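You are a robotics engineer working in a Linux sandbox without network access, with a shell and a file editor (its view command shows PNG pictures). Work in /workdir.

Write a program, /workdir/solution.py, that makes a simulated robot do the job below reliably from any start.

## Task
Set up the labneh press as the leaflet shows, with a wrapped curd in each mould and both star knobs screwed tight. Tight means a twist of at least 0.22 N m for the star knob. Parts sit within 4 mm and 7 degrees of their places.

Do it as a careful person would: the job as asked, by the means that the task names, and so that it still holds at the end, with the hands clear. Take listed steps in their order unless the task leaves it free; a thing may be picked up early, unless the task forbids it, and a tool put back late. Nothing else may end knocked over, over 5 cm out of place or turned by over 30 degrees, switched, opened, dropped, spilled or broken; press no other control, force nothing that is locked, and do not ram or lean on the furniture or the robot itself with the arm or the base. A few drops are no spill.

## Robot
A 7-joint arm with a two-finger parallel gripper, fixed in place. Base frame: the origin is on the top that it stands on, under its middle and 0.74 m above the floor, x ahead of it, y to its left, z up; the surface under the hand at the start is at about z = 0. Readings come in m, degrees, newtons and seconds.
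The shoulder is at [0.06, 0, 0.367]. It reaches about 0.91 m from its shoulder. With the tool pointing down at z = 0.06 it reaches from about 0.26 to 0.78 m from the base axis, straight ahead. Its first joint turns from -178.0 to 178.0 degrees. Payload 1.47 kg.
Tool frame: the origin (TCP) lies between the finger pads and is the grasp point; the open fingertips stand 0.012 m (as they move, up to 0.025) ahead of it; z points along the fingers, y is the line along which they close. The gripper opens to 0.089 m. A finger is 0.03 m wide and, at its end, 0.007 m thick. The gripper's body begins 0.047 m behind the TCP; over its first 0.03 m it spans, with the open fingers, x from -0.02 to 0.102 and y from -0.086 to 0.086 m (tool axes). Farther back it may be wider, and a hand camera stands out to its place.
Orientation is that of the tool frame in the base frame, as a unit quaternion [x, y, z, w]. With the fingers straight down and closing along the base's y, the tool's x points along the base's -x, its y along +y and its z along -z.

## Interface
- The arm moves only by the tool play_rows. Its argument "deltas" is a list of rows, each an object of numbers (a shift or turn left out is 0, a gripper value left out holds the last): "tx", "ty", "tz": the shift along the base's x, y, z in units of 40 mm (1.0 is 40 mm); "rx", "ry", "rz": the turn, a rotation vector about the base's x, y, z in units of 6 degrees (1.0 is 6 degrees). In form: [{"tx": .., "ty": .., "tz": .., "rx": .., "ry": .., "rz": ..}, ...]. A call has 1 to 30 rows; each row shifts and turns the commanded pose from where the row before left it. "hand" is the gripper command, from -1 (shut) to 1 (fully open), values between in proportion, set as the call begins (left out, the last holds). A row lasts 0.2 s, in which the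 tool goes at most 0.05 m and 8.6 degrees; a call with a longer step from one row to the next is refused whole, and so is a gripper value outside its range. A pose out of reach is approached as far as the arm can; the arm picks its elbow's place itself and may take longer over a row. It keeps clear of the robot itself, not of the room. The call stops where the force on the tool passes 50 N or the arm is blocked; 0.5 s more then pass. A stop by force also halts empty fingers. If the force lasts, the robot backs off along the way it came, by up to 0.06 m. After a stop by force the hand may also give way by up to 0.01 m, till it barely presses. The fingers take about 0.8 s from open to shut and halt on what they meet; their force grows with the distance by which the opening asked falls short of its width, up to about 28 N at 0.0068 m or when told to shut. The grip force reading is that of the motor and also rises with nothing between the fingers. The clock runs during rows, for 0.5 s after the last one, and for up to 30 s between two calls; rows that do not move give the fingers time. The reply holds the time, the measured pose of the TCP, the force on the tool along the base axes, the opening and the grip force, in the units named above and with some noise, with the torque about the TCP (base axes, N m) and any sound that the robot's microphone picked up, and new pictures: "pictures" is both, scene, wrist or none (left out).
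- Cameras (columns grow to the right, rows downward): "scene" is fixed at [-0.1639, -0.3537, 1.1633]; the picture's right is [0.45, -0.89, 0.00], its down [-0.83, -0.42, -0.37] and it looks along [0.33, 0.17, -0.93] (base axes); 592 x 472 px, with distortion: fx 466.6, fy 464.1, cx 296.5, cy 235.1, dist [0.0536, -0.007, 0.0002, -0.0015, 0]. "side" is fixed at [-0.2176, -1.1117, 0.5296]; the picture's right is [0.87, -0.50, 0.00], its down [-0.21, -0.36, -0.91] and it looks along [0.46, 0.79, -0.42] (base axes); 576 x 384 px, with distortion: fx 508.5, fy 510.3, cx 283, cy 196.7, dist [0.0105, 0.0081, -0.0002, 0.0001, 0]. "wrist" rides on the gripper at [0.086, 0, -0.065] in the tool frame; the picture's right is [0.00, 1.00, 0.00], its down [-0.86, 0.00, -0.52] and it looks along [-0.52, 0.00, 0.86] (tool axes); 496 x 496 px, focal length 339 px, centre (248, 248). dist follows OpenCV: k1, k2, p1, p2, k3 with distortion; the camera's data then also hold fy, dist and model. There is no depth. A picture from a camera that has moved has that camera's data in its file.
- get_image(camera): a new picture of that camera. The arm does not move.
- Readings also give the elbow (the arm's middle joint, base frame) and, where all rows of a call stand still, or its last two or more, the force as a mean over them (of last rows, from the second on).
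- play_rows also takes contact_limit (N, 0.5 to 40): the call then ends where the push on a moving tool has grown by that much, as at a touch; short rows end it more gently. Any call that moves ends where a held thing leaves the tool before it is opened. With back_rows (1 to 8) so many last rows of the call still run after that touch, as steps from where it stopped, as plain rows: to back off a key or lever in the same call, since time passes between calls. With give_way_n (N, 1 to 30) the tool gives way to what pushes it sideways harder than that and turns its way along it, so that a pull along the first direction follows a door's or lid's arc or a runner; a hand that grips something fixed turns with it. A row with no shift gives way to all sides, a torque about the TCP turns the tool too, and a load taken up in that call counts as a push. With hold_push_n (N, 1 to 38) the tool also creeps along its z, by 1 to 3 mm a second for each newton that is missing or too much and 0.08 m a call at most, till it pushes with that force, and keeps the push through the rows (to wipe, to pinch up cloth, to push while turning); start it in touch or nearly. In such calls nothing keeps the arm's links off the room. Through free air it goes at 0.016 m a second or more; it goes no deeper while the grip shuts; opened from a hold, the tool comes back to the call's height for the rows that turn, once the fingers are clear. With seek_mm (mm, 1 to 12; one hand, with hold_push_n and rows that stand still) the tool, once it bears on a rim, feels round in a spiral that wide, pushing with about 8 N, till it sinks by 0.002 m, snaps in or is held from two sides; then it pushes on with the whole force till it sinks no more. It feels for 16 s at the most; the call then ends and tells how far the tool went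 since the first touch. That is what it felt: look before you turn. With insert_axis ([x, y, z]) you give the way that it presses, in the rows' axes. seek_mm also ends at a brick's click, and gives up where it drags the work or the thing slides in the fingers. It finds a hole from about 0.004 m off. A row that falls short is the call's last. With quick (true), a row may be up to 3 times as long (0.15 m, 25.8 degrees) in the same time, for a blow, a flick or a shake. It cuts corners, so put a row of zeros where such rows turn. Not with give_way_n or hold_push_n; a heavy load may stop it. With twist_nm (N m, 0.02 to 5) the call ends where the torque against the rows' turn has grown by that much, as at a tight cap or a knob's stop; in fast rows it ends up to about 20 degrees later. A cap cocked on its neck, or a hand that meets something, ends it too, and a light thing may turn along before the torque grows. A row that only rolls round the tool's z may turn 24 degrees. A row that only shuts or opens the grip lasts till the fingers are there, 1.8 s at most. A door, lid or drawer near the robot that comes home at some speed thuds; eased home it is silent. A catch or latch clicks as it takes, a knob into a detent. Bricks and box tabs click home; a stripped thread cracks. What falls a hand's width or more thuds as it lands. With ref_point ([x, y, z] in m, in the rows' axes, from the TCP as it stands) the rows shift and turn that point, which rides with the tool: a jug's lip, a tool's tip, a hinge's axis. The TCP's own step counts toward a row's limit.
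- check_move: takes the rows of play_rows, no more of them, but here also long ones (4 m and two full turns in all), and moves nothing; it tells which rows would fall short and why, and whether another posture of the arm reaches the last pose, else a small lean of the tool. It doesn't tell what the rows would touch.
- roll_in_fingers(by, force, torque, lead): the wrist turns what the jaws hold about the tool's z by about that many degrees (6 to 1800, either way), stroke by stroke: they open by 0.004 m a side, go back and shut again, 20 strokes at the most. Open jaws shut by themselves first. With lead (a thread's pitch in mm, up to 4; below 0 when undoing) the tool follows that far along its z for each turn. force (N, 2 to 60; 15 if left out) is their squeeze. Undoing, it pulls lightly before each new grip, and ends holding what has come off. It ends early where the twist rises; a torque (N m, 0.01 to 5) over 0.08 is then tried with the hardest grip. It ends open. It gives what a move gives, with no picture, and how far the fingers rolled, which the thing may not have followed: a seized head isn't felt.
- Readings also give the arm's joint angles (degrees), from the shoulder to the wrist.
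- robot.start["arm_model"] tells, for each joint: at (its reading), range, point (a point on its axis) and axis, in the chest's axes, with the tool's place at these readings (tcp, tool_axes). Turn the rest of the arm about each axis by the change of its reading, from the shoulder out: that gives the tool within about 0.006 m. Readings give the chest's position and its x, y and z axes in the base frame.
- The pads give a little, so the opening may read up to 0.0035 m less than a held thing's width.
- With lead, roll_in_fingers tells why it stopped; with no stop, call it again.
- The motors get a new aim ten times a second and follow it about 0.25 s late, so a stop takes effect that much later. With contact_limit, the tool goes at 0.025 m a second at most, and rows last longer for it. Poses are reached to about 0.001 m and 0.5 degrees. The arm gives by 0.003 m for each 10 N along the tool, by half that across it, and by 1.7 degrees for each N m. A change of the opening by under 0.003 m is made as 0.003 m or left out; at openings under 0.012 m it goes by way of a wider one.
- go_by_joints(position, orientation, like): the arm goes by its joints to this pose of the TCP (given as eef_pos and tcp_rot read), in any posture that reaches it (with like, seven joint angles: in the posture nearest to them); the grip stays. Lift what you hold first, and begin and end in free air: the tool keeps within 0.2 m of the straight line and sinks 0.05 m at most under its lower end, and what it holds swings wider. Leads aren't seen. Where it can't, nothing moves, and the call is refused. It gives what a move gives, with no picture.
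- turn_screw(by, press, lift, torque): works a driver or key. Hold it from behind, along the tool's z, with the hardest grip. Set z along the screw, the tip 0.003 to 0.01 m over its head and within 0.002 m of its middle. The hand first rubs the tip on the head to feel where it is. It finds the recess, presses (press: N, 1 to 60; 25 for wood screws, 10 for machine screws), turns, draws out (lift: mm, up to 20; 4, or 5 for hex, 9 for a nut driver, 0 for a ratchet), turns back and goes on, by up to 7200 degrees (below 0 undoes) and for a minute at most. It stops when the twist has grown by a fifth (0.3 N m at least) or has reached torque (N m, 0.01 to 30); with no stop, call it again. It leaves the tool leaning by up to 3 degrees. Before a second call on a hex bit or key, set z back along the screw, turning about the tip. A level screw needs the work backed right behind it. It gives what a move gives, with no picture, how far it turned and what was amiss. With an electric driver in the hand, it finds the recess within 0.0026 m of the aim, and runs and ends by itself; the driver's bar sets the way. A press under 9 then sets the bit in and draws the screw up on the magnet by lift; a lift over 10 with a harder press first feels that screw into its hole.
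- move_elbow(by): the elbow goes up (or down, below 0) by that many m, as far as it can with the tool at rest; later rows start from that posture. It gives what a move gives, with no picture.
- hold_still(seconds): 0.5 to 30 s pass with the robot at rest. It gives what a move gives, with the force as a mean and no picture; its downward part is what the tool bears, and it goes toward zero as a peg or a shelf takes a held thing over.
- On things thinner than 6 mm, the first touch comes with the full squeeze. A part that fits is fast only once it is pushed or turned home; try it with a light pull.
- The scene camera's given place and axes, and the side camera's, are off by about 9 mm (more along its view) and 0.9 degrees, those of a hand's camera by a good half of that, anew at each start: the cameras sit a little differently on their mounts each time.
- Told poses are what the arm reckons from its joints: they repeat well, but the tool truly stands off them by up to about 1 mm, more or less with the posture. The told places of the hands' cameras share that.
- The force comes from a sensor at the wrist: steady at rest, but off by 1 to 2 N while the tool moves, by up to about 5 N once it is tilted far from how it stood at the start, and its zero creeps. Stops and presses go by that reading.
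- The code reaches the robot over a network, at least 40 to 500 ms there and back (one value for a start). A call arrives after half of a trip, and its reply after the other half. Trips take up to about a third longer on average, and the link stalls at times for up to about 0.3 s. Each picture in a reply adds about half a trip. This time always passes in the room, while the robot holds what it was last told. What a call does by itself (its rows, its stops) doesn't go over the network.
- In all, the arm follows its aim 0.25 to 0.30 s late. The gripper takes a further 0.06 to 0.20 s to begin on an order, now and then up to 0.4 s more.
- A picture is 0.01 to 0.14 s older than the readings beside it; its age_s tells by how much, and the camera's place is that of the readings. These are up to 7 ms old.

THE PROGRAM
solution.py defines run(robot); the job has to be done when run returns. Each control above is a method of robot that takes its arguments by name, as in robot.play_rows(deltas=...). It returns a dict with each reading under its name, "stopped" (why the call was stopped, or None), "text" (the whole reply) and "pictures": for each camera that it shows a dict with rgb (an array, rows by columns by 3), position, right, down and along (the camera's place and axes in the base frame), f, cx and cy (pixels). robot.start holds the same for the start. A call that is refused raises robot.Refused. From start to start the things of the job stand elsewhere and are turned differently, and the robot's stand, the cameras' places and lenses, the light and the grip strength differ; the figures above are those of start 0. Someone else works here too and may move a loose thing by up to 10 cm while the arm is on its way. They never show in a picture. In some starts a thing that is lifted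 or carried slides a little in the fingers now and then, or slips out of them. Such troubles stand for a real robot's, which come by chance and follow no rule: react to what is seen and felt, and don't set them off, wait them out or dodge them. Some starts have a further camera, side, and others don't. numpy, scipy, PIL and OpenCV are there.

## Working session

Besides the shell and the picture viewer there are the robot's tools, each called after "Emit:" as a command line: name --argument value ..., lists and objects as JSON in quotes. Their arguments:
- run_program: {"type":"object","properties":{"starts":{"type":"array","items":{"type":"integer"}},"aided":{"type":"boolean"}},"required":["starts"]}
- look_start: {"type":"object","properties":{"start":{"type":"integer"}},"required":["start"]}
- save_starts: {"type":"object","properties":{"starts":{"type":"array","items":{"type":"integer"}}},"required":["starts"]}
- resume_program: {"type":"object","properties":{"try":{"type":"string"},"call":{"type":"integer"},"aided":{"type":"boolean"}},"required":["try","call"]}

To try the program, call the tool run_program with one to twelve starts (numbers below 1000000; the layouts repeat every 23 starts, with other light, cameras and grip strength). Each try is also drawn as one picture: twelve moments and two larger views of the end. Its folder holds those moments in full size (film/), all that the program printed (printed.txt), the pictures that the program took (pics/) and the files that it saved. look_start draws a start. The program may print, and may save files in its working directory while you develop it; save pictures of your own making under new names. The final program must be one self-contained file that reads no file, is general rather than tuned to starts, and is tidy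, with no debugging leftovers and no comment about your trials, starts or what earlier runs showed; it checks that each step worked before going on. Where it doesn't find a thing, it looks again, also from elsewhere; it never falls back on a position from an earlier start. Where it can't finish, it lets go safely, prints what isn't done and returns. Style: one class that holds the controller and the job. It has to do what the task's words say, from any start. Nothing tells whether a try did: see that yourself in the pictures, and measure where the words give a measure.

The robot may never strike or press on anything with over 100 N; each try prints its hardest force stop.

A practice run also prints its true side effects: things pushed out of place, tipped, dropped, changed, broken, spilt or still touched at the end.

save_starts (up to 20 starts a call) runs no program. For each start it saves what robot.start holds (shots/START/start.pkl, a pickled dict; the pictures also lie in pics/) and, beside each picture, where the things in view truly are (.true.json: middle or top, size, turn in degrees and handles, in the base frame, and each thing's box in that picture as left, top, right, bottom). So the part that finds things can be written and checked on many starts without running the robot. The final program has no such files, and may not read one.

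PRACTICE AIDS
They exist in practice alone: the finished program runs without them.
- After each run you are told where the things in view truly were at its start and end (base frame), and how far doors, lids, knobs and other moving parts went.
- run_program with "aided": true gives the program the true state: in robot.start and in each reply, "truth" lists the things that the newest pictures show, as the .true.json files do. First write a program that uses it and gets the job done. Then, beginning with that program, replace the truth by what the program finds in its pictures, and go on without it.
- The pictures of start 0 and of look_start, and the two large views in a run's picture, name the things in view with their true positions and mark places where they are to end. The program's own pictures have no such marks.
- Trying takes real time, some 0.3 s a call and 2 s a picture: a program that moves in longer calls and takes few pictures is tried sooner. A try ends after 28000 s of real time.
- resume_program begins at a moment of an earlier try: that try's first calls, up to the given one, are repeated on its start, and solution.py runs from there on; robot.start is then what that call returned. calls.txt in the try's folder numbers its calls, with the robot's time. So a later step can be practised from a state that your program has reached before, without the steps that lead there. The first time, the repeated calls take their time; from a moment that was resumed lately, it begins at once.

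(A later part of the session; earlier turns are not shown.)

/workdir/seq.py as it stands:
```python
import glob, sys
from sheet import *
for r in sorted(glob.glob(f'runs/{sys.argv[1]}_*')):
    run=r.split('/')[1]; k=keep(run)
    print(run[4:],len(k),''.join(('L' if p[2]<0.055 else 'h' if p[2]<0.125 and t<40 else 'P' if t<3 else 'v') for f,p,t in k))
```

View /tmp/sheet_039_start246.png

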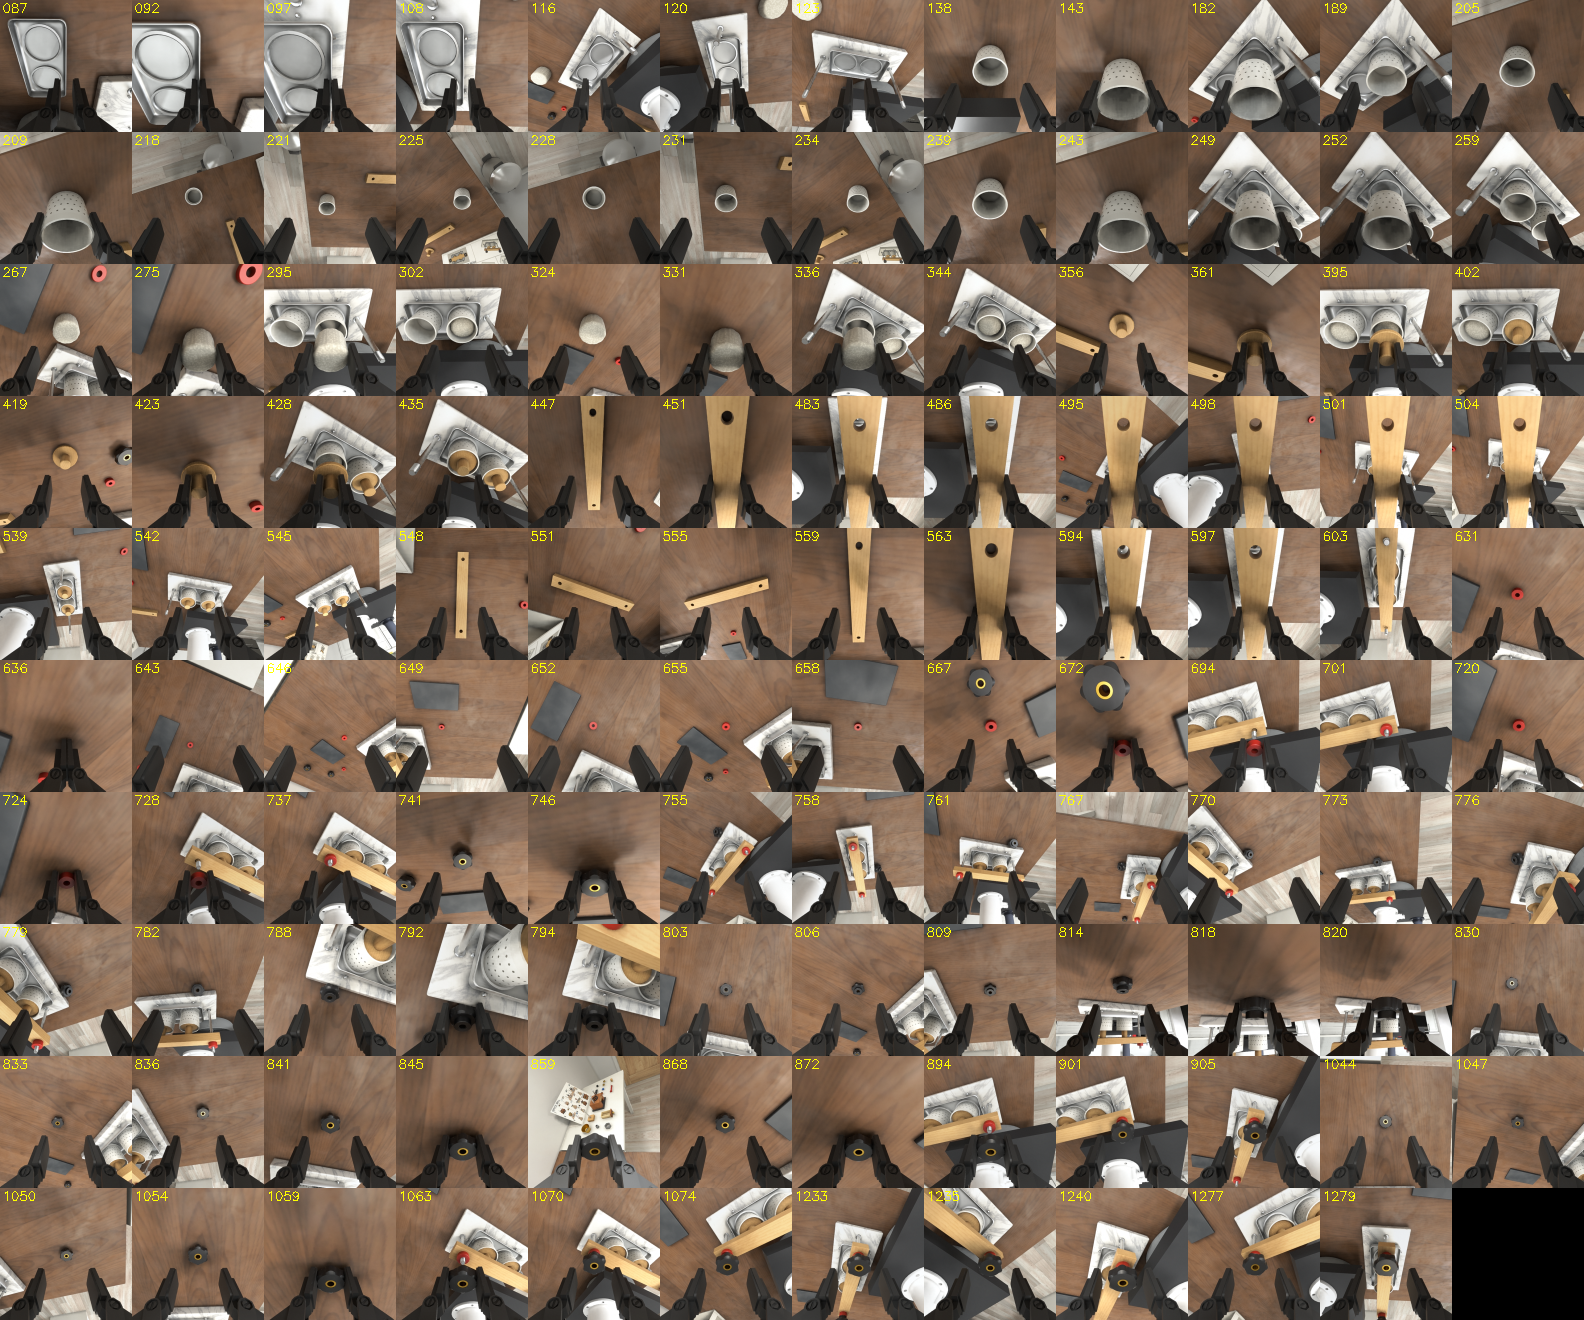

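View /tmp/sheet_039_start231.png

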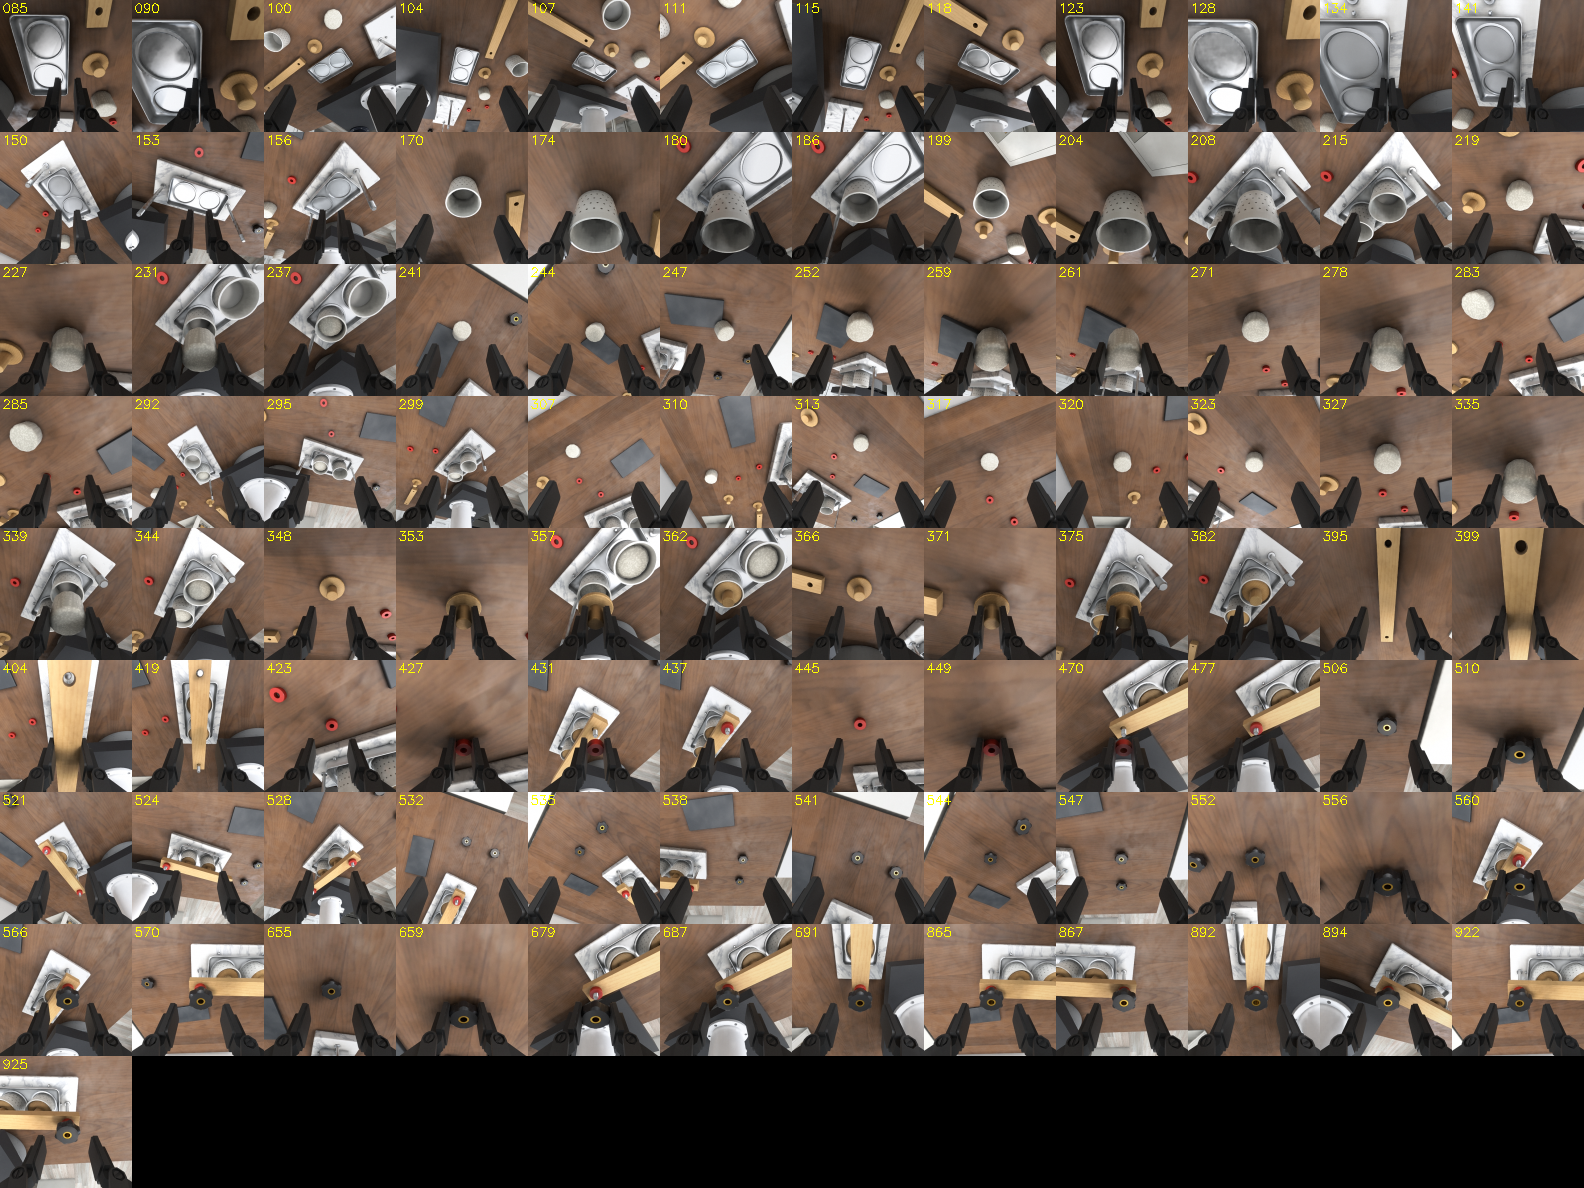

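View /tmp/sheet_039_start263.png

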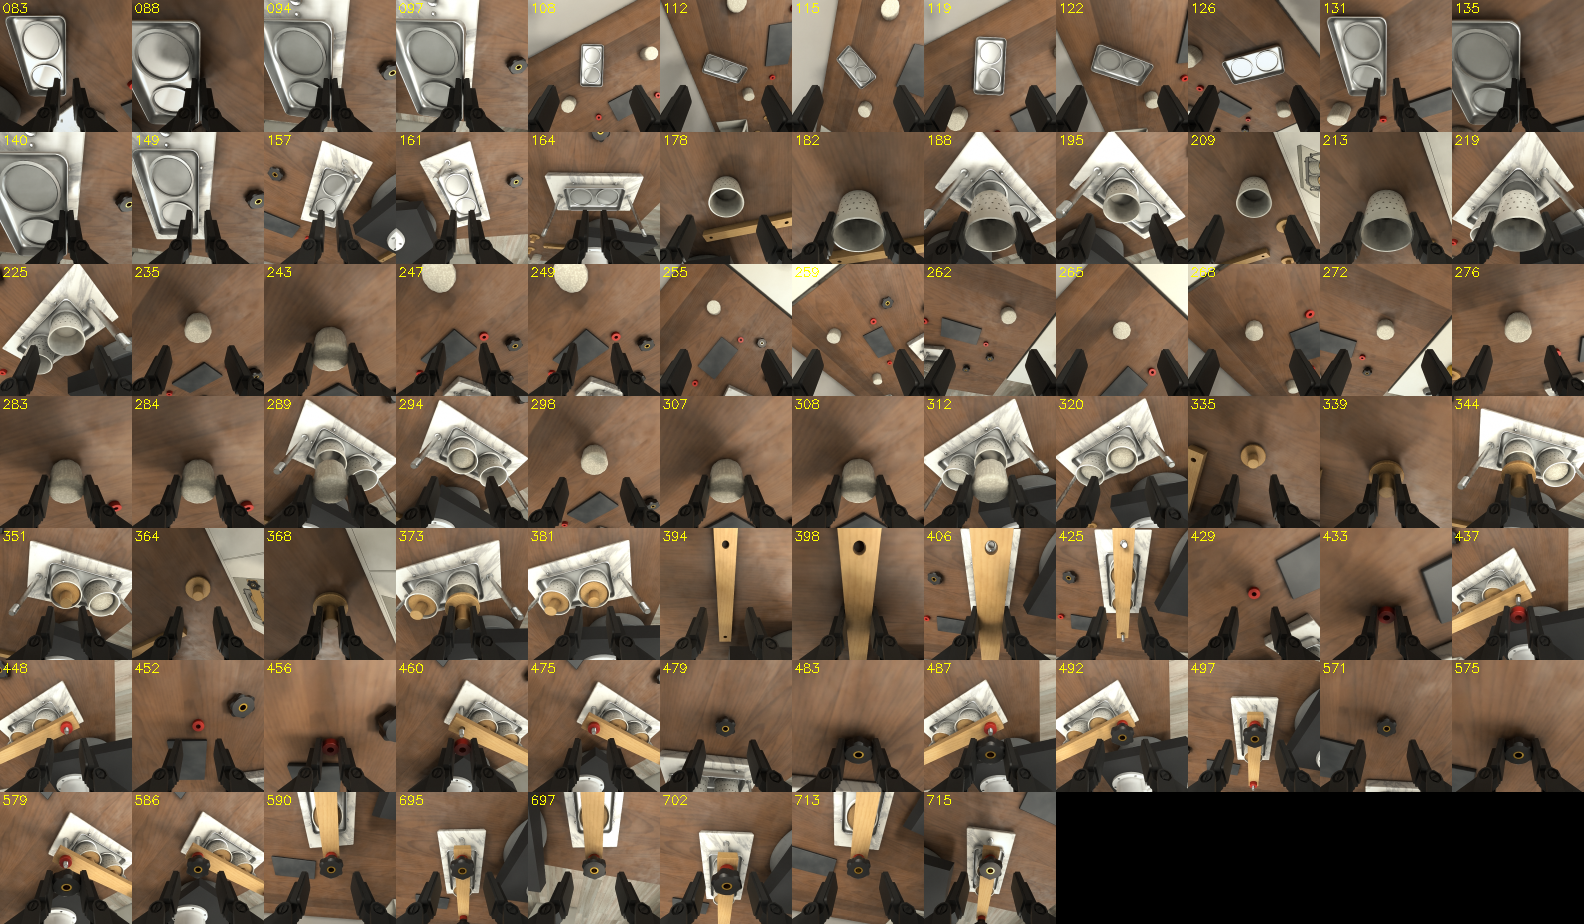

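View /tmp/sheet_039_start247.png

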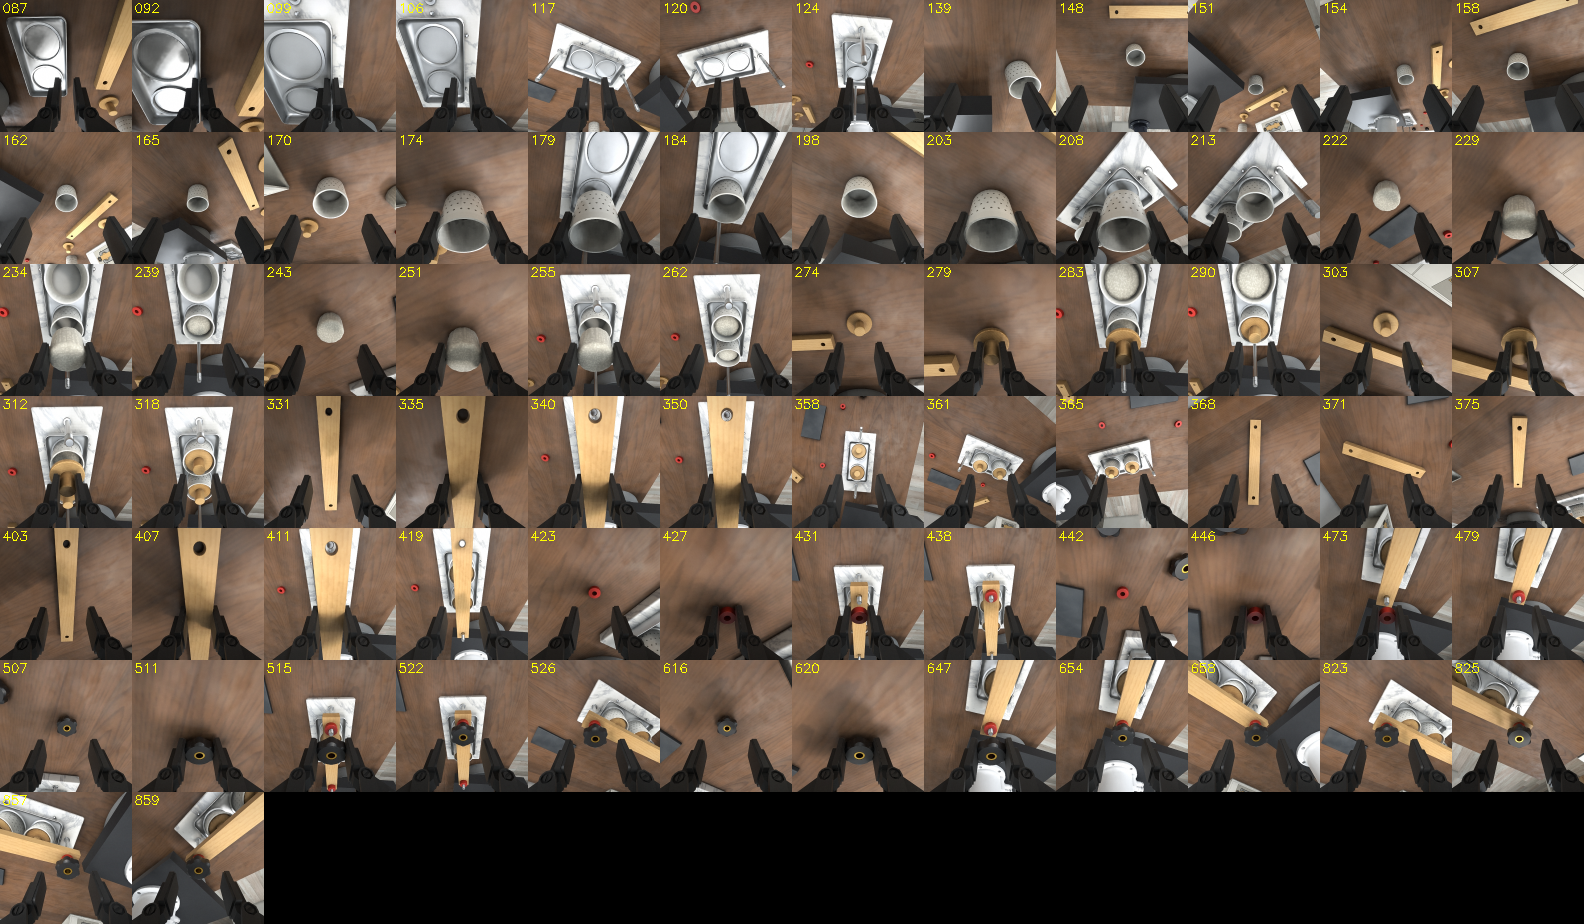

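Emit:
run_program --starts '[230,233,234,236,237,239,241,243,244,245,249,252]'

```text
start 230: the program ran to its end; ended at 1394 s after 664 calls; force stops 0; side effects: none; picture: runs/040_start230/film.png
truly, at the start (base frame, m): press base middle [0.124, -0.417, 0.072], turned -26.0 degrees; whey tray middle [0.382, 0.026, 0.01], turned 95.0 degrees; press bar middle [0.3, 0.07, 0.009], turned -90.0 degrees; cheese mould middle [0.192, 0.231, 0.028], turned 39.0 degrees; wrapped curd middle [0.196, -0.626, 0.02], turned 66.0 degrees; wooden plunger middle [0.183, -0.192, 0.017], turned 58.0 degrees; thrust collar middle [0.416, -0.339, 0.005], turned 146.0 degrees; cheese mould middle [0.21, 0.003, 0.028], turned -119.0 degrees; wrapped curd middle [0.313, -0.303, 0.02], turned -175.0 degrees; wooden plunger middle [0.396, 0.181, 0.017], turned 67.0 degrees; thrust collar middle [0.415, -0.398, 0.005], turned -118.0 degrees; star knob middle [0.06, -0.574, 0.011], turned 77.0 degrees; star knob middle [0.437, -0.689, 0.011], turned -144.0 degrees; slate board middle [0.35, -0.515, 0.004], turned -90.0 degrees
truly, at the end (base frame, m): press base middle [0.124, -0.416, 0.072], turned -26.0 degrees; whey tray middle [0.124, -0.417, 0.034], turned 153.0 degrees; press bar middle [0.124, -0.416, 0.115], turned 154.0 degrees; cheese mould middle [0.158, -0.434, 0.056], turned -62.0 degrees; wrapped curd middle [0.093, -0.4, 0.052], turned 56.0 degrees; wooden plunger middle [0.091, -0.4, 0.089], turned 31.0 degrees; thrust collar middle [0.035, -0.372, 0.13], turned 90.0 degrees; cheese mould middle [0.091, -0.4, 0.056], turned -179.0 degrees; wrapped curd middle [0.158, -0.434, 0.052], turned 159.0 degrees; wooden plunger middle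 [0.159, -0.433, 0.089], turned -35.0 degrees; thrust collar middle [0.214, -0.46, 0.129], turned -113.0 degrees; star knob middle [0.214, -0.46, 0.145], turned 54.0 degrees; star knob middle [0.034, -0.372, 0.146], turned 141.0 degrees; slate board middle [0.35, -0.515, 0.004], turned -90.0 degrees

start 233: the program ran to its end; ended at 2760 s after 1235 calls; force stops 0; side effects: none; picture: runs/040_start233/film.png
truly, at the start (base frame, m): press base middle [0.231, 0.098, 0.072], turned -68.0 degrees; whey tray middle [0.509, 0.025, 0.01], turned -56.0 degrees; press bar middle [0.618, 0.433, 0.009], turned 38.0 degrees; cheese mould middle [0.756, 0.311, 0.028], turned -26.0 degrees; wrapped curd middle [0.419, -0.282, 0.02], turned -102.0 degrees; wooden plunger middle [0.584, 0.216, 0.017], turned -45.0 degrees; thrust collar middle [0.412, -0.18, 0.005], turned -128.0 degrees; cheese mould middle [0.477, 0.23, 0.028], turned 115.0 degrees; wrapped curd middle [0.242, -0.236, 0.025], turned 47.0 degrees; wooden plunger middle [0.702, 0.179, 0.017], turned -56.0 degrees; thrust collar middle [0.357, -0.249, 0.005], turned -72.0 degrees; star knob middle [0.45, -0.104, 0.011], turned 26.0 degrees; star knob middle [0.007, -0.194, 0.011], turned -91.0 degrees; slate board middle [0.213, -0.178, 0.004], turned -126.0 degrees
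truly, at the end (base frame, m): press base middle [0.229, 0.098, 0.072], turned -67.0 degrees; whey tray middle [0.23, 0.098, 0.034], turned 113.0 degrees; press bar middle [0.229, 0.098, 0.115], turned 112.0 degrees; cheese mould middle [0.215, 0.133, 0.056], turned 11.0 degrees; wrapped curd middle [0.215, 0.133, 0.052], turned -3.0 degrees; wooden plunger middle [0.243, 0.063, 0.089], turned -36.0 degrees; thrust collar middle [0.191, 0.19, 0.129], turned -56.0 degrees; cheese mould middle [0.244, 0.063, 0.056], turned 61.0 degrees; wrapped curd middle [0.242, 0.063, 0.052], turned 83.0 degrees; wooden plunger middle [0.896, 0.506, 0.017], turned -23.0 degrees; thrust collar middle [0.268, 0.005, 0.129], turned -120.0 degrees; star knob middle [0.191, 0.19, 0.145], turned -56.0 degrees; star knob middle [0.268, 0.006, 0.145], turned 178.0 degrees; slate board middle [0.213, -0.178, 0.004], turned -126.0 degrees

start 234: the program ran to its end; ended at 1469 s after 693 calls; force stops 0; side effects: none; picture: runs/040_start234/film.png
truly, at the start (base frame, m): press base middle [0.134, -0.311, 0.072], turned 159.0 degrees; whey tray middle [0.517, -0.147, 0.01], turned 13.0 degrees; press bar middle [0.3, 0.186, 0.009], turned -89.0 degrees; cheese mould middle [0.163, 0.351, 0.028], turned -13.0 degrees; wrapped curd middle [0.367, -0.207, 0.02], turned 91.0 degrees; wooden plunger middle [0.204, -0.145, 0.017], turned 103.0 degrees; thrust collar middle [0.311, -0.549, 0.005], turned 150.0 degrees; cheese mould middle [0.214, 0.085, 0.028], turned -18.0 degrees; wrapped curd middle [0.343, -0.475, 0.028], turned -121.0 degrees; wooden plunger middle [0.322, -0.013, 0.017], turned 96.0 degrees; thrust collar middle [0.54, -0.415, 0.005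], turned 148.0 degrees; star knob middle [0.448, -0.329, 0.011], turned -25.0 degrees; star knob middle [0.214, -0.632, 0.011], turned 18.0 degrees; slate board middle [0.356, -0.408, 0.004], turned -83.0 degrees
truly, at the end (base frame, m): press base middle [0.134, -0.31, 0.072], turned 159.0 degrees; whey tray middle [0.134, -0.311, 0.034], turned -21.0 degrees; press bar middle [0.135, -0.311, 0.116], turned 159.0 degrees; cheese mould middle [0.17, -0.325, 0.056], turned -148.0 degrees; wrapped curd middle [0.17, -0.326, 0.052], turned 56.0 degrees; wooden plunger middle [0.17, -0.326, 0.089], turned 81.0 degrees; thrust collar middle [0.041, -0.275, 0.129], turned -7.0 degrees; cheese mould middle [0.1, -0.298, 0.056], turned -100.0 degrees; wrapped curd middle [0.1, -0.298, 0.052], turned -140.0 degrees; wooden plunger middle [0.099, -0.299, 0.089], turned 16.0 degrees; thrust collar middle [0.227, -0.347, 0.13], turned 127.0 degrees; star knob middle [0.227, -0.346, 0.146], turned 154.0 degrees; star knob middle [0.041, -0.275, 0.145], turned 4.0 degrees; slate board middle [0.356, -0.408, 0.004], turned -83.0 degrees

start 236: the program ran to its end; ended at 1306 s after 655 calls; force stops 0; side effects: none; picture: runs/040_start236/film.png
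truly, at the start (base frame, m): press base middle [0.451, 0.022, 0.072], turned -8.0 degrees; whey tray middle [0.189, 0.273, 0.01], turned -82.0 degrees; press bar middle [0.289, 0.346, 0.009], turned -90.0 degrees; cheese mould middle [0.373, 0.516, 0.028], turned 100.0 degrees; wrapped curd middle [0.187, -0.235, 0.02], turned 13.0 degrees; wooden plunger middle [0.332, 0.166, 0.017], turned 156.0 degrees; thrust collar middle [0.514, -0.243, 0.005], turned -169.0 degrees; cheese mould middle [0.366, 0.325, 0.028], turned 75.0 degrees; wrapped curd middle [0.495, -0.159, 0.02], turned -171.0 degrees; wooden plunger middle [0.223, 0.481, 0.017], turned 55.0 degrees; thrust collar middle [0.201, -0.038, 0.005], turned -175.0 degrees; star knob middle [0.199, 0.087, 0.011], turned 85.0 degrees; star knob middle [0.366, -0.406, 0.011], turned 169.0 degrees; press leaflet middle [0.553, 0.374, 0.133], turned -86.0 degrees
truly, at the end (base frame, m): press base middle [0.451, 0.022, 0.072], turned -7.0 degrees; whey tray middle [0.451, 0.022, 0.034], turned 173.0 degrees; press bar middle [0.451, 0.023, 0.115], turned 173.0 degrees; cheese mould middle [0.489, 0.019, 0.056], turned 78.0 degrees; wrapped curd middle [0.488, 0.02, 0.052], turned 82.0 degrees; wooden plunger middle [0.414, 0.028, 0.089], turned 133.0 degrees; thrust collar middle [0.55, 0.009, 0.129], turned -132.0 degrees; cheese mould middle [0.414, 0.028, 0.056], turned 38.0 degrees; wrapped curd middle [0.413, 0.028, 0.052], turned -145.0 degrees; wooden plunger middle [0.489, 0.02, 0.089], turned -12.0 degrees; thrust collar middle [0.352, 0.035, 0.129], turned -50.0 degrees; star knob middle [0.352, 0.035, 0.145], turned -38.0 degrees; star knob middle [0.55, 0.009, 0.145], turned -23.0 degrees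; slate board middle [0.35, -0.215, 0.004], turned -90.0 degrees; press leaflet middle [0.553, 0.374, 0.133], turned -86.0 degrees

start 237: the program ran to its end; ended at 1529 s after 647 calls; force stops 0; side effects: none; picture: runs/040_start237/film.png
truly, at the start (base frame, m): press base middle [0.554, -0.086, 0.072], turned -42.0 degrees; whey tray middle [0.453, 0.298, 0.01], turned -117.0 degrees; press bar middle [0.764, 0.272, 0.009], turned -127.0 degrees; cheese mould middle [0.754, 0.427, 0.028], turned -66.0 degrees; wrapped curd middle [0.13, -0.245, 0.02], turned 63.0 degrees; wooden plunger middle [0.551, 0.111, 0.017], turned 150.0 degrees; thrust collar middle [0.057, -0.224, 0.005], turned 52.0 degrees; cheese mould middle [0.636, 0.334, 0.028], turned -147.0 degrees; wrapped curd middle [0.313, 0.019, 0.02], turned -72.0 degrees; wooden plunger middle [0.65, -0.007, 0.017], turned 84.0 degrees; thrust collar middle [0.415, -0.329, 0.005], turned 25.0 degrees; star knob middle [0.202, -0.31, 0.011], turned 108.0 degrees; star knob middle [0.339, 0.093, 0.011], turned 142.0 degrees; slate board middle [0.308, -0.187, 0.004], turned -135.0 degrees
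truly, at the end (base frame, m): press base middle [0.554, -0.086, 0.072], turned -43.0 degrees; whey tray middle [0.554, -0.086, 0.034], turned 137.0 degrees; press bar middle [0.554, -0.085, 0.115], turned -42.0 degrees; cheese mould middle [0.527, -0.06, 0.056], turned -94.0 degrees; wrapped curd middle [0.582, -0.113, 0.052], turned 111.0 degrees; wooden plunger middle [0.583, -0.112, 0.089], turned 117.0 degrees; cheese mould middle [0.582, -0.112, 0.056], turned -175.0 degrees; wrapped curd middle [0.526, -0.062, 0.052], turned -100.0 degrees; wooden plunger middle [0.527, -0.06, 0.089], turned 101.0 degrees; thrust collar middle [0.628, -0.153, 0.129], turned 64.0 degrees; star knob middle [0.48, -0.018, 0.145], turned -42.0 degrees; star knob middle [0.627, -0.153, 0.145], turned -45.0 degrees; slate board middle [0.308, -0.187, 0.004], turned -135.0 degrees; press leaflet middle [0.889, 0.147, 0.133], turned -133.0 degrees

start 239: the program ran to its end; ended at 1309 s after 626 calls; force stops 0; side effects: none; picture: runs/040_start239/film.png
truly, at the start (base frame, m): press base middle [0.244, 0.15, 0.072], turned -63.0 degrees; whey tray middle [0.483, 0.249, 0.01], turned -103.0 degrees; press bar middle [0.794, 0.345, 0.009], turned -127.0 degrees; cheese mould middle [0.642, 0.365, 0.028], turned -132.0 degrees; wrapped curd middle [0.393, -0.239, 0.02], turned 108.0 degrees; wooden plunger middle [0.831, 0.259, 0.017], turned 74.0 degrees; thrust collar middle [0.256, -0.206, 0.005], turned 63.0 degrees; cheese mould middle [0.612, 0.459, 0.028], turned -125.0 degrees; wrapped curd middle [0.636, -0.026, 0.02], turned 125.0 degrees; wooden plunger middle [0.697, 0.028, 0.017], turned -66.0 degrees; thrust collar middle [0.353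, -0.021, 0.005], turned 107.0 degrees; star knob middle [0.517, -0.115, 0.011], turned -149.0 degrees; star knob middle [0.188, -0.079, 0.011], turned 152.0 degrees; slate board middle [0.378, -0.117, 0.004], turned -135.0 degrees
truly, at the end (base frame, m): press base middle [0.244, 0.15, 0.072], turned -63.0 degrees; whey tray middle [0.244, 0.15, 0.034], turned -63.0 degrees; press bar middle [0.244, 0.149, 0.115], turned 118.0 degrees; cheese mould middle [0.227, 0.183, 0.056], turned -92.0 degrees; wrapped curd middle [0.228, 0.182, 0.052], turned -166.0 degrees; wooden plunger middle [0.227, 0.183, 0.089], turned 101.0 degrees; thrust collar middle [0.197, 0.239, 0.13], turned 164.0 degrees; cheese mould middle [0.262, 0.117, 0.056], turned -112.0 degrees; wrapped curd middle [0.263, 0.119, 0.052], turned 152.0 degrees; wooden plunger middle [0.261, 0.117, 0.089], turned -8.0 degrees; thrust collar middle [0.29, 0.061, 0.128], turned 148.0 degrees; star knob middle [0.289, 0.061, 0.144], turned 131.0 degrees; star knob middle [0.198, 0.239, 0.146], turned -154.0 degrees; slate board middle [0.378, -0.117, 0.004], turned -135.0 degrees

start 241: the program ran to its end; ended at 1438 s after 689 calls; force stops 0; side effects: none; picture: runs/040_start241/film.png
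truly, at the start (base frame, m): press base middle [0.365, 0.118, 0.072], turned 82.0 degrees; whey tray middle [0.159, 0.385, 0.01], turned -86.0 degrees; press bar middle [0.25, 0.463, 0.009], turned -87.0 degrees; cheese mould middle [0.189, 0.668, 0.028], turned 68.0 degrees; wrapped curd middle [0.169, 0.056, 0.02], turned 93.0 degrees; wooden plunger middle [0.387, 0.44, 0.017], turned 108.0 degrees; thrust collar middle [0.233, -0.27, 0.005], turned 171.0 degrees; cheese mould middle [0.355, 0.33, 0.028], turned -17.0 degrees; wrapped curd middle [0.162, -0.099, 0.02], turned -9.0 degrees; wooden plunger middle [0.372, 0.614, 0.017], turned 87.0 degrees; star knob middle [0.565, -0.134, 0.011], turned 41.0 degrees; star knob middle [0.4, -0.263, 0.011], turned -41.0 degrees; press leaflet middle [0.556, 0.533, 0.133], turned -90.0 degrees
truly, at the end (base frame, m): press base middle [0.364, 0.118, 0.072], turned 82.0 degrees; whey tray middle [0.365, 0.119, 0.034], turned -98.0 degrees; press bar middle [0.364, 0.118, 0.115], turned -99.0 degrees; cheese mould middle [0.36, 0.081, 0.056], turned 31.0 degrees; wrapped curd middle [0.361, 0.08, 0.052], turned 116.0 degrees; wooden plunger middle [0.37, 0.158, 0.089], turned 70.0 degrees; thrust collar middle [0.349, 0.019, 0.13], turned -123.0 degrees; cheese mould middle [0.37, 0.157, 0.056], turned -25.0 degrees; wooden plunger middle [0.361, 0.081, 0.089], turned 49.0 degrees; star knob middle [0.379, 0.217, 0.145], turned -37.0 degrees; star knob middle [0.349, 0.019, 0.146], turned 32.0 degrees; press leaflet middle [0.556, 0.533, 0.133], turned -90.0 degrees; slate board middle [0.35, -0.115, 0.004], turned -90.0 degrees

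start 243: the program ran to its end; ended at 1457 s after 590 calls; force stops 0; side effects: none; picture: runs/040_start243/film.png
truly, at the start (base frame, m): press base middle [0.151, -0.272, 0.072], turned -28.0 degrees; whey tray middle [0.481, -0.159, 0.01], turned 176.0 degrees; press bar middle [0.216, 0.185, 0.009], turned -68.0 degrees; cheese mould middle [0.253, 0.373, 0.028], turned 124.0 degrees; wrapped curd middle [0.321, -0.519, 0.02], turned 54.0 degrees; wooden plunger middle [0.335, -0.05, 0.017], turned -34.0 degrees; thrust collar middle [0.385, -0.606, 0.005], turned -7.0 degrees; cheese mould middle [0.363, 0.088, 0.028], turned -109.0 degrees; wrapped curd middle [0.446, -0.386, 0.028], turned -47.0 degrees; wooden plunger middle [0.452, -0.018, 0.017], turned 171.0 degrees; thrust collar middle [0.325, -0.399, 0.005], turned -132.0 degrees; star knob middle [0.322, -0.653, 0.011], turned -58.0 degrees; star knob middle [0.097, -0.531, 0.011], turned -41.0 degrees; slate board middle [0.433, -0.313, 0.004], turned -67.0 degrees
truly, at the end (base frame, m): press base middle [0.151, -0.271, 0.072], turned -28.0 degrees; whey tray middle [0.15, -0.271, 0.034], turned 152.0 degrees; press bar middle [0.152, -0.271, 0.115], turned -28.0 degrees; cheese mould middle [0.184, -0.29, 0.056], turned -10.0 degrees; wrapped curd middle [0.186, -0.29, 0.052], turned 38.0 degrees; wooden plunger middle [0.185, -0.29, 0.089], turned -92.0 degrees; thrust collar middle [0.239, -0.318, 0.129], turned -5.0 degrees; cheese mould middle [0.117, -0.254, 0.056], turned 178.0 degrees; wrapped curd middle [0.117, -0.255, 0.052], turned -75.0 degrees; wooden plunger middle [0.118, -0.255, 0.089], turned 97.0 degrees; thrust collar middle [0.063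, -0.224, 0.129], turned -161.0 degrees; star knob middle [0.239, -0.318, 0.145], turned 80.0 degrees; star knob middle [0.062, -0.224, 0.145], turned 89.0 degrees; slate board middle [0.433, -0.313, 0.004], turned -67.0 degrees

start 244: the program ran to its end; ended at 1420 s after 704 calls; force stops 0; side effects: none; picture: runs/040_start244/film.png
truly, at the start (base frame, m): press base middle [0.51, -0.153, 0.072], turned 59.0 degrees; whey tray middle [0.413, 0.161, 0.01], turned -115.0 degrees; press bar middle [0.586, 0.13, 0.009], turned -141.0 degrees; cheese mould middle [0.572, 0.406, 0.028], turned -138.0 degrees; wrapped curd middle [0.214, 0.05, 0.02], turned 2.0 degrees; wooden plunger middle [0.7, 0.136, 0.017], turned -41.0 degrees; thrust collar middle [0.173, -0.106, 0.005], turned -1.0 degrees; cheese mould middle [0.55, 0.308, 0.028], turned 73.0 degrees; wrapped curd middle [0.329, -0.345, 0.02], turned -67.0 degrees; wooden plunger middle [0.75, 0.257, 0.017], turned -136.0 degrees; thrust collar middle [0.048, -0.351, 0.005], turned 92.0 degrees; star knob middle [0.122, -0.146, 0.011], turned -147.0 degrees; star knob middle [0.02, -0.224, 0.011], turned -2.0 degrees; press leaflet middle [0.849, 0.062, 0.133], turned -138.0 degrees
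truly, at the end (base frame, m): press base middle [0.51, -0.153, 0.072], turned 59.0 degrees; whey tray middle [0.51, -0.153, 0.034], turned -121.0 degrees; press bar middle [0.509, -0.153, 0.116], turned -121.0 degrees; cheese mould middle [0.531, -0.121, 0.056], turned -165.0 degrees; wrapped curd middle [0.531, -0.121, 0.052], turned -134.0 degrees; wooden plunger middle [0.491, -0.185, 0.089], turned -72.0 degrees; thrust collar middle [0.458, -0.238, 0.13], turned -17.0 degrees; cheese mould middle [0.49, -0.185, 0.056], turned 57.0 degrees; wrapped curd middle [0.49, -0.183, 0.052], turned -24.0 degrees; wooden plunger middle [0.531, -0.121, 0.089], turned -162.0 degrees; thrust collar middle [0.561, -0.067, 0.129], turned -180.0 degrees; star knob middle [0.458, -0.238, 0.146], turned 57.0 degrees; star knob middle [0.561, -0.067, 0.145], turned 105.0 degrees; press leaflet middle [0.849, 0.062, 0.133], turned -138.0 degrees

start 245: the program ran to its end; ended at 1500 s after 592 calls; force stops 0; side effects: none; picture: runs/040_start245/film.png
truly, at the start (base frame, m): press base middle [0.216, -0.418, 0.072], turned -89.0 degrees; whey tray middle [0.197, -0.139, 0.01], turned 21.0 degrees; press bar middle [0.3, 0.07, 0.009], turned -90.0 degrees; cheese mould middle [0.199, 0.155, 0.028], turned -52.0 degrees; wrapped curd middle [0.37, -0.356, 0.02], turned -136.0 degrees; wooden plunger middle [0.356, -0.01, 0.017], turned -1.0 degrees; thrust collar middle [0.155, -0.647, 0.005], turned -151.0 degrees; cheese mould middle [0.383, 0.149, 0.028], turned 106.0 degrees; wrapped curd middle [0.084, -0.518, 0.02], turned -48.0 degrees; wooden plunger middle [0.428, -0.224, 0.017], turned 37.0 degrees; thrust collar middle [0.278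, -0.778, 0.005], turned 122.0 degrees; star knob middle [0.201, -0.744, 0.011], turned -136.0 degrees; star knob middle [0.312, -0.648, 0.011], turned -47.0 degrees; slate board middle [0.35, -0.515, 0.004], turned -90.0 degrees
truly, at the end (base frame, m): press base middle [0.215, -0.418, 0.072], turned -89.0 degrees; whey tray middle [0.215, -0.418, 0.034], turned -89.0 degrees; press bar middle [0.216, -0.419, 0.115], turned 90.0 degrees; cheese mould middle [0.215, -0.457, 0.056], turned -111.0 degrees; wrapped curd middle [0.214, -0.38, 0.052], turned -166.0 degrees; wooden plunger middle [0.214, -0.38, 0.089], turned -76.0 degrees; thrust collar middle [0.215, -0.319, 0.13], turned -136.0 degrees; cheese mould middle [0.214, -0.38, 0.056], turned 2.0 degrees; wrapped curd middle [0.213, -0.457, 0.052], turned -33.0 degrees; wooden plunger middle [0.215, -0.456, 0.089], turned -7.0 degrees; thrust collar middle [0.217, -0.518, 0.129], turned 153.0 degrees; star knob middle [0.217, -0.518, 0.145], turned -19.0 degrees; star knob middle [0.214, -0.318, 0.145], turned -72.0 degrees; slate board middle [0.35, -0.515, 0.004], turned -90.0 degrees

start 249: the program ran to its end; ended at 1198 s after 568 calls; force stops 0; side effects: none; picture: runs/040_start249/film.png
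truly, at the start (base frame, m): press base middle [0.445, -0.13, 0.072], turned -12.0 degrees; whey tray middle [0.258, 0.036, 0.01], turned 6.0 degrees; press bar middle [0.294, 0.263, 0.009], turned -88.0 degrees; cheese mould middle [0.099, 0.348, 0.028], turned 17.0 degrees; wrapped curd middle [0.101, -0.412, 0.02], turned 157.0 degrees; wooden plunger middle [0.388, 0.277, 0.017], turned -83.0 degrees; thrust collar middle [0.231, -0.551, 0.005], turned -43.0 degrees; cheese mould middle [0.46, 0.047, 0.028], turned 177.0 degrees; wrapped curd middle [0.355, -0.437, 0.02], turned -162.0 degrees; wooden plunger middle [0.169, 0.229, 0.017], turned 73.0 degrees; thrust collar middle [0.103, -0.34, 0.005], turned -107.0 degrees; star knob middle [0.449, -0.363, 0.011], turned -4.0 degrees; star knob middle [0.184, -0.21, 0.011], turned 163.0 degrees; press leaflet middle [0.555, 0.36, 0.133], turned -85.0 degrees
truly, at the end (base frame, m): press base middle [0.445, -0.13, 0.072], turned -12.0 degrees; whey tray middle [0.446, -0.13, 0.034], turned -12.0 degrees; press bar middle [0.446, -0.13, 0.115], turned 168.0 degrees; cheese mould middle [0.409, -0.123, 0.056], turned -100.0 degrees; wrapped curd middle [0.409, -0.124, 0.052], turned -139.0 degrees; wooden plunger middle [0.41, -0.124, 0.089], turned -154.0 degrees; cheese mould middle [0.483, -0.138, 0.056], turned 67.0 degrees; wooden plunger middle [0.484, -0.138, 0.089], turned 46.0 degrees; thrust collar middle [0.347, -0.11, 0.13], turned -44.0 degrees; star knob middle [0.543, -0.15, 0.145], turned -3.0 degrees; star knob middle [0.347, -0.11, 0.146], turned 154.0 degrees; slate board middle [0.35, -0.315, 0.004], turned -90.0 degrees

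start 252: the program ran to its end; ended at 1467 s after 632 calls; force stops 0; side effects: none; picture: runs/040_start252/film.png
truly, at the start (base frame, m): press base middle [0.198, -0.416, 0.072], turned -98.0 degrees; whey tray middle [0.427, -0.21, 0.01], turned -156.0 degrees; press bar middle [0.248, 0.093, 0.009], turned -115.0 degrees; cheese mould middle [0.311, 0.296, 0.028], turned -97.0 degrees; wrapped curd middle [0.35, -0.708, 0.02], turned -129.0 degrees; wooden plunger middle [0.41, 0.18, 0.017], turned -96.0 degrees; thrust collar middle [0.342, -0.365, 0.005], turned 98.0 degrees; cheese mould middle [0.175, -0.097, 0.028], turned -79.0 degrees; wrapped curd middle [0.444, -0.365, 0.02], turned -175.0 degrees; wooden plunger middle [0.374, -0.046, 0.017], turned -83.0 degrees; thrust collar middle [0.46, -0.475, 0.005], turned -19.0 degrees; star knob middle [0.246, -0.599, 0.011], turned -47.0 degrees; star knob middle [0.257, -0.752, 0.011], turned -14.0 degrees; press leaflet middle [0.552, 0.153, 0.133], turned -91.0 degrees
truly, at the end (base frame, m): press base middle [0.197, -0.416, 0.072], turned -98.0 degrees; whey tray middle [0.197, -0.416, 0.034], turned 82.0 degrees; press bar middle [0.197, -0.416, 0.115], turned 82.0 degrees; cheese mould middle [0.193, -0.455, 0.056], turned 153.0 degrees; wrapped curd middle [0.193, -0.454, 0.052], turned -123.0 degrees; wooden plunger middle [0.202, -0.38, 0.089], turned 121.0 degrees; thrust collar middle [0.212, -0.317, 0.129], turned 74.0 degrees; cheese mould middle [0.202, -0.379, 0.056], turned 18.0 degrees; wrapped curd middle [0.201, -0.381, 0.052], turned 165.0 degrees; wooden plunger middle [0.194, -0.455, 0.089], turned -149.0 degrees; thrust collar middle [0.184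, -0.515, 0.129], turned -60.0 degrees; star knob middle [0.184, -0.515, 0.145], turned 62.0 degrees; star knob middle [0.211, -0.317, 0.145], turned -161.0 degrees; slate board middle [0.35, -0.515, 0.004], turned -90.0 degrees
```

```bash
cd /workdir; cmp solution.py old/final2.py && echo same; wc -c runs/040_*/printed.txt; cat runs/040_start233/printed.txt; python3 seq.py 040; for r in runs/040_*; do python3 sheet.py ${r#runs/}; done
```

```text
same
0 runs/040_start230/printed.txt
0 runs/040_start233/printed.txt
0 runs/040_start234/printed.txt
0 runs/040_start236/printed.txt
0 runs/040_start237/printed.txt
0 runs/040_start239/printed.txt
0 runs/040_start241/printed.txt
0 runs/040_start243/printed.txt
0 runs/040_start244/printed.txt
0 runs/040_start245/printed.txt
0 runs/040_start249/printed.txt
0 runs/040_start252/printed.txt
0 total
start230 80 hLhhvPPhLhPhPPvPPvhLhvPPhLhPhLPPhLLPPPhLPPhLPPhLPPhLPPhLPPhLPPPhLhhLPPPPPPPPPPPP
start233 172 hLvPPvPPhLhPPvvPPvvPPhLhhPPvhLhhLhPhLhPhLPPvPPhLhhLPPhLPPhLPPvvPPvvvvvvvvvvvvvPPPPvPPvPPvvPPvvvvvvvvvvvvvvvvvvPhPPPhLhhLPPPvvPPvvPPhLPPPvvPPvvPPhLPvhLPPhLPPhLPPPhLPPPPPPPPP
start234 93 hLhhvPvvPPhLhhPPvhLhPhLhPhLPPvPPhhPPhLPPhLPPhLPPhLvPPvPPvPPhLPPhLvPPvPPvPPhLPPhLPPPhLPPPPPPPP
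start236 86 hLhhvPPhLhPhLhPhLPPPvvvvvvvvvPPvhLPPhLPPhLPPhLPPhLPPhLhhLvPPvPPhLPPhLPPPhLhhLPPPPPPPPP
start237 81 hLhhvPPhhhhLhPhLhPhLLPPvPPvhLPPhLPPPhLPPhLPPhLhvPPvPPhLPPhLPPhLPPhLPPPhLPPPPPPPPP
start239 71 hhPPvhLhhLhPhLhPhLPPPhLPPhLPPhLhhLPPhLhhLPPhLPPhLPPhLPPPhLhhLPPPPPPPPPP
start241 85 hLhhvPPhLhPhLhPhLhhLPPhLhhLPPhLPPhLPPhLPPhLPPhLhhLPPhLvPvvvvhLPPPhLhvPPhLPPPPPPPPPPPP
start243 63 hLhhPPvhLhPhLhPhLPPvPPhhPPhLPPhLPPhLPPhLPPhLPPhLPPPhLPPPPPPPPPP
start244 88 hLhhvPPhLhPhvPPvPhLhPhLPPhLhhLPPPhLPPhLvvvvvvhLhvPPhLPPhLPPhLhhLPPhLPPhLhhLPPPhLPPPPPPPP
start245 66 hLhhvPPhLhPhLhPhLPPhLPPhLPPhLPPhLPPhLhhLPPhLPPhLhhLPPPhLPPPPPPPPPP
start249 72 hLhhvPPhvPPvPPvPPhLhPhLhPhLPPhLPPhLPPhLPPhLPPhLPPhLPPhLPPPhLPPPPPPPPPPPP
start252 78 hLhhvPPhvPPvPPhLhhLhPhLhPhLPPhLhhhLPPPhLPPhLPPhLPvvhLPPhLPPhLPPPhLhhLPPPPPPPPP
```

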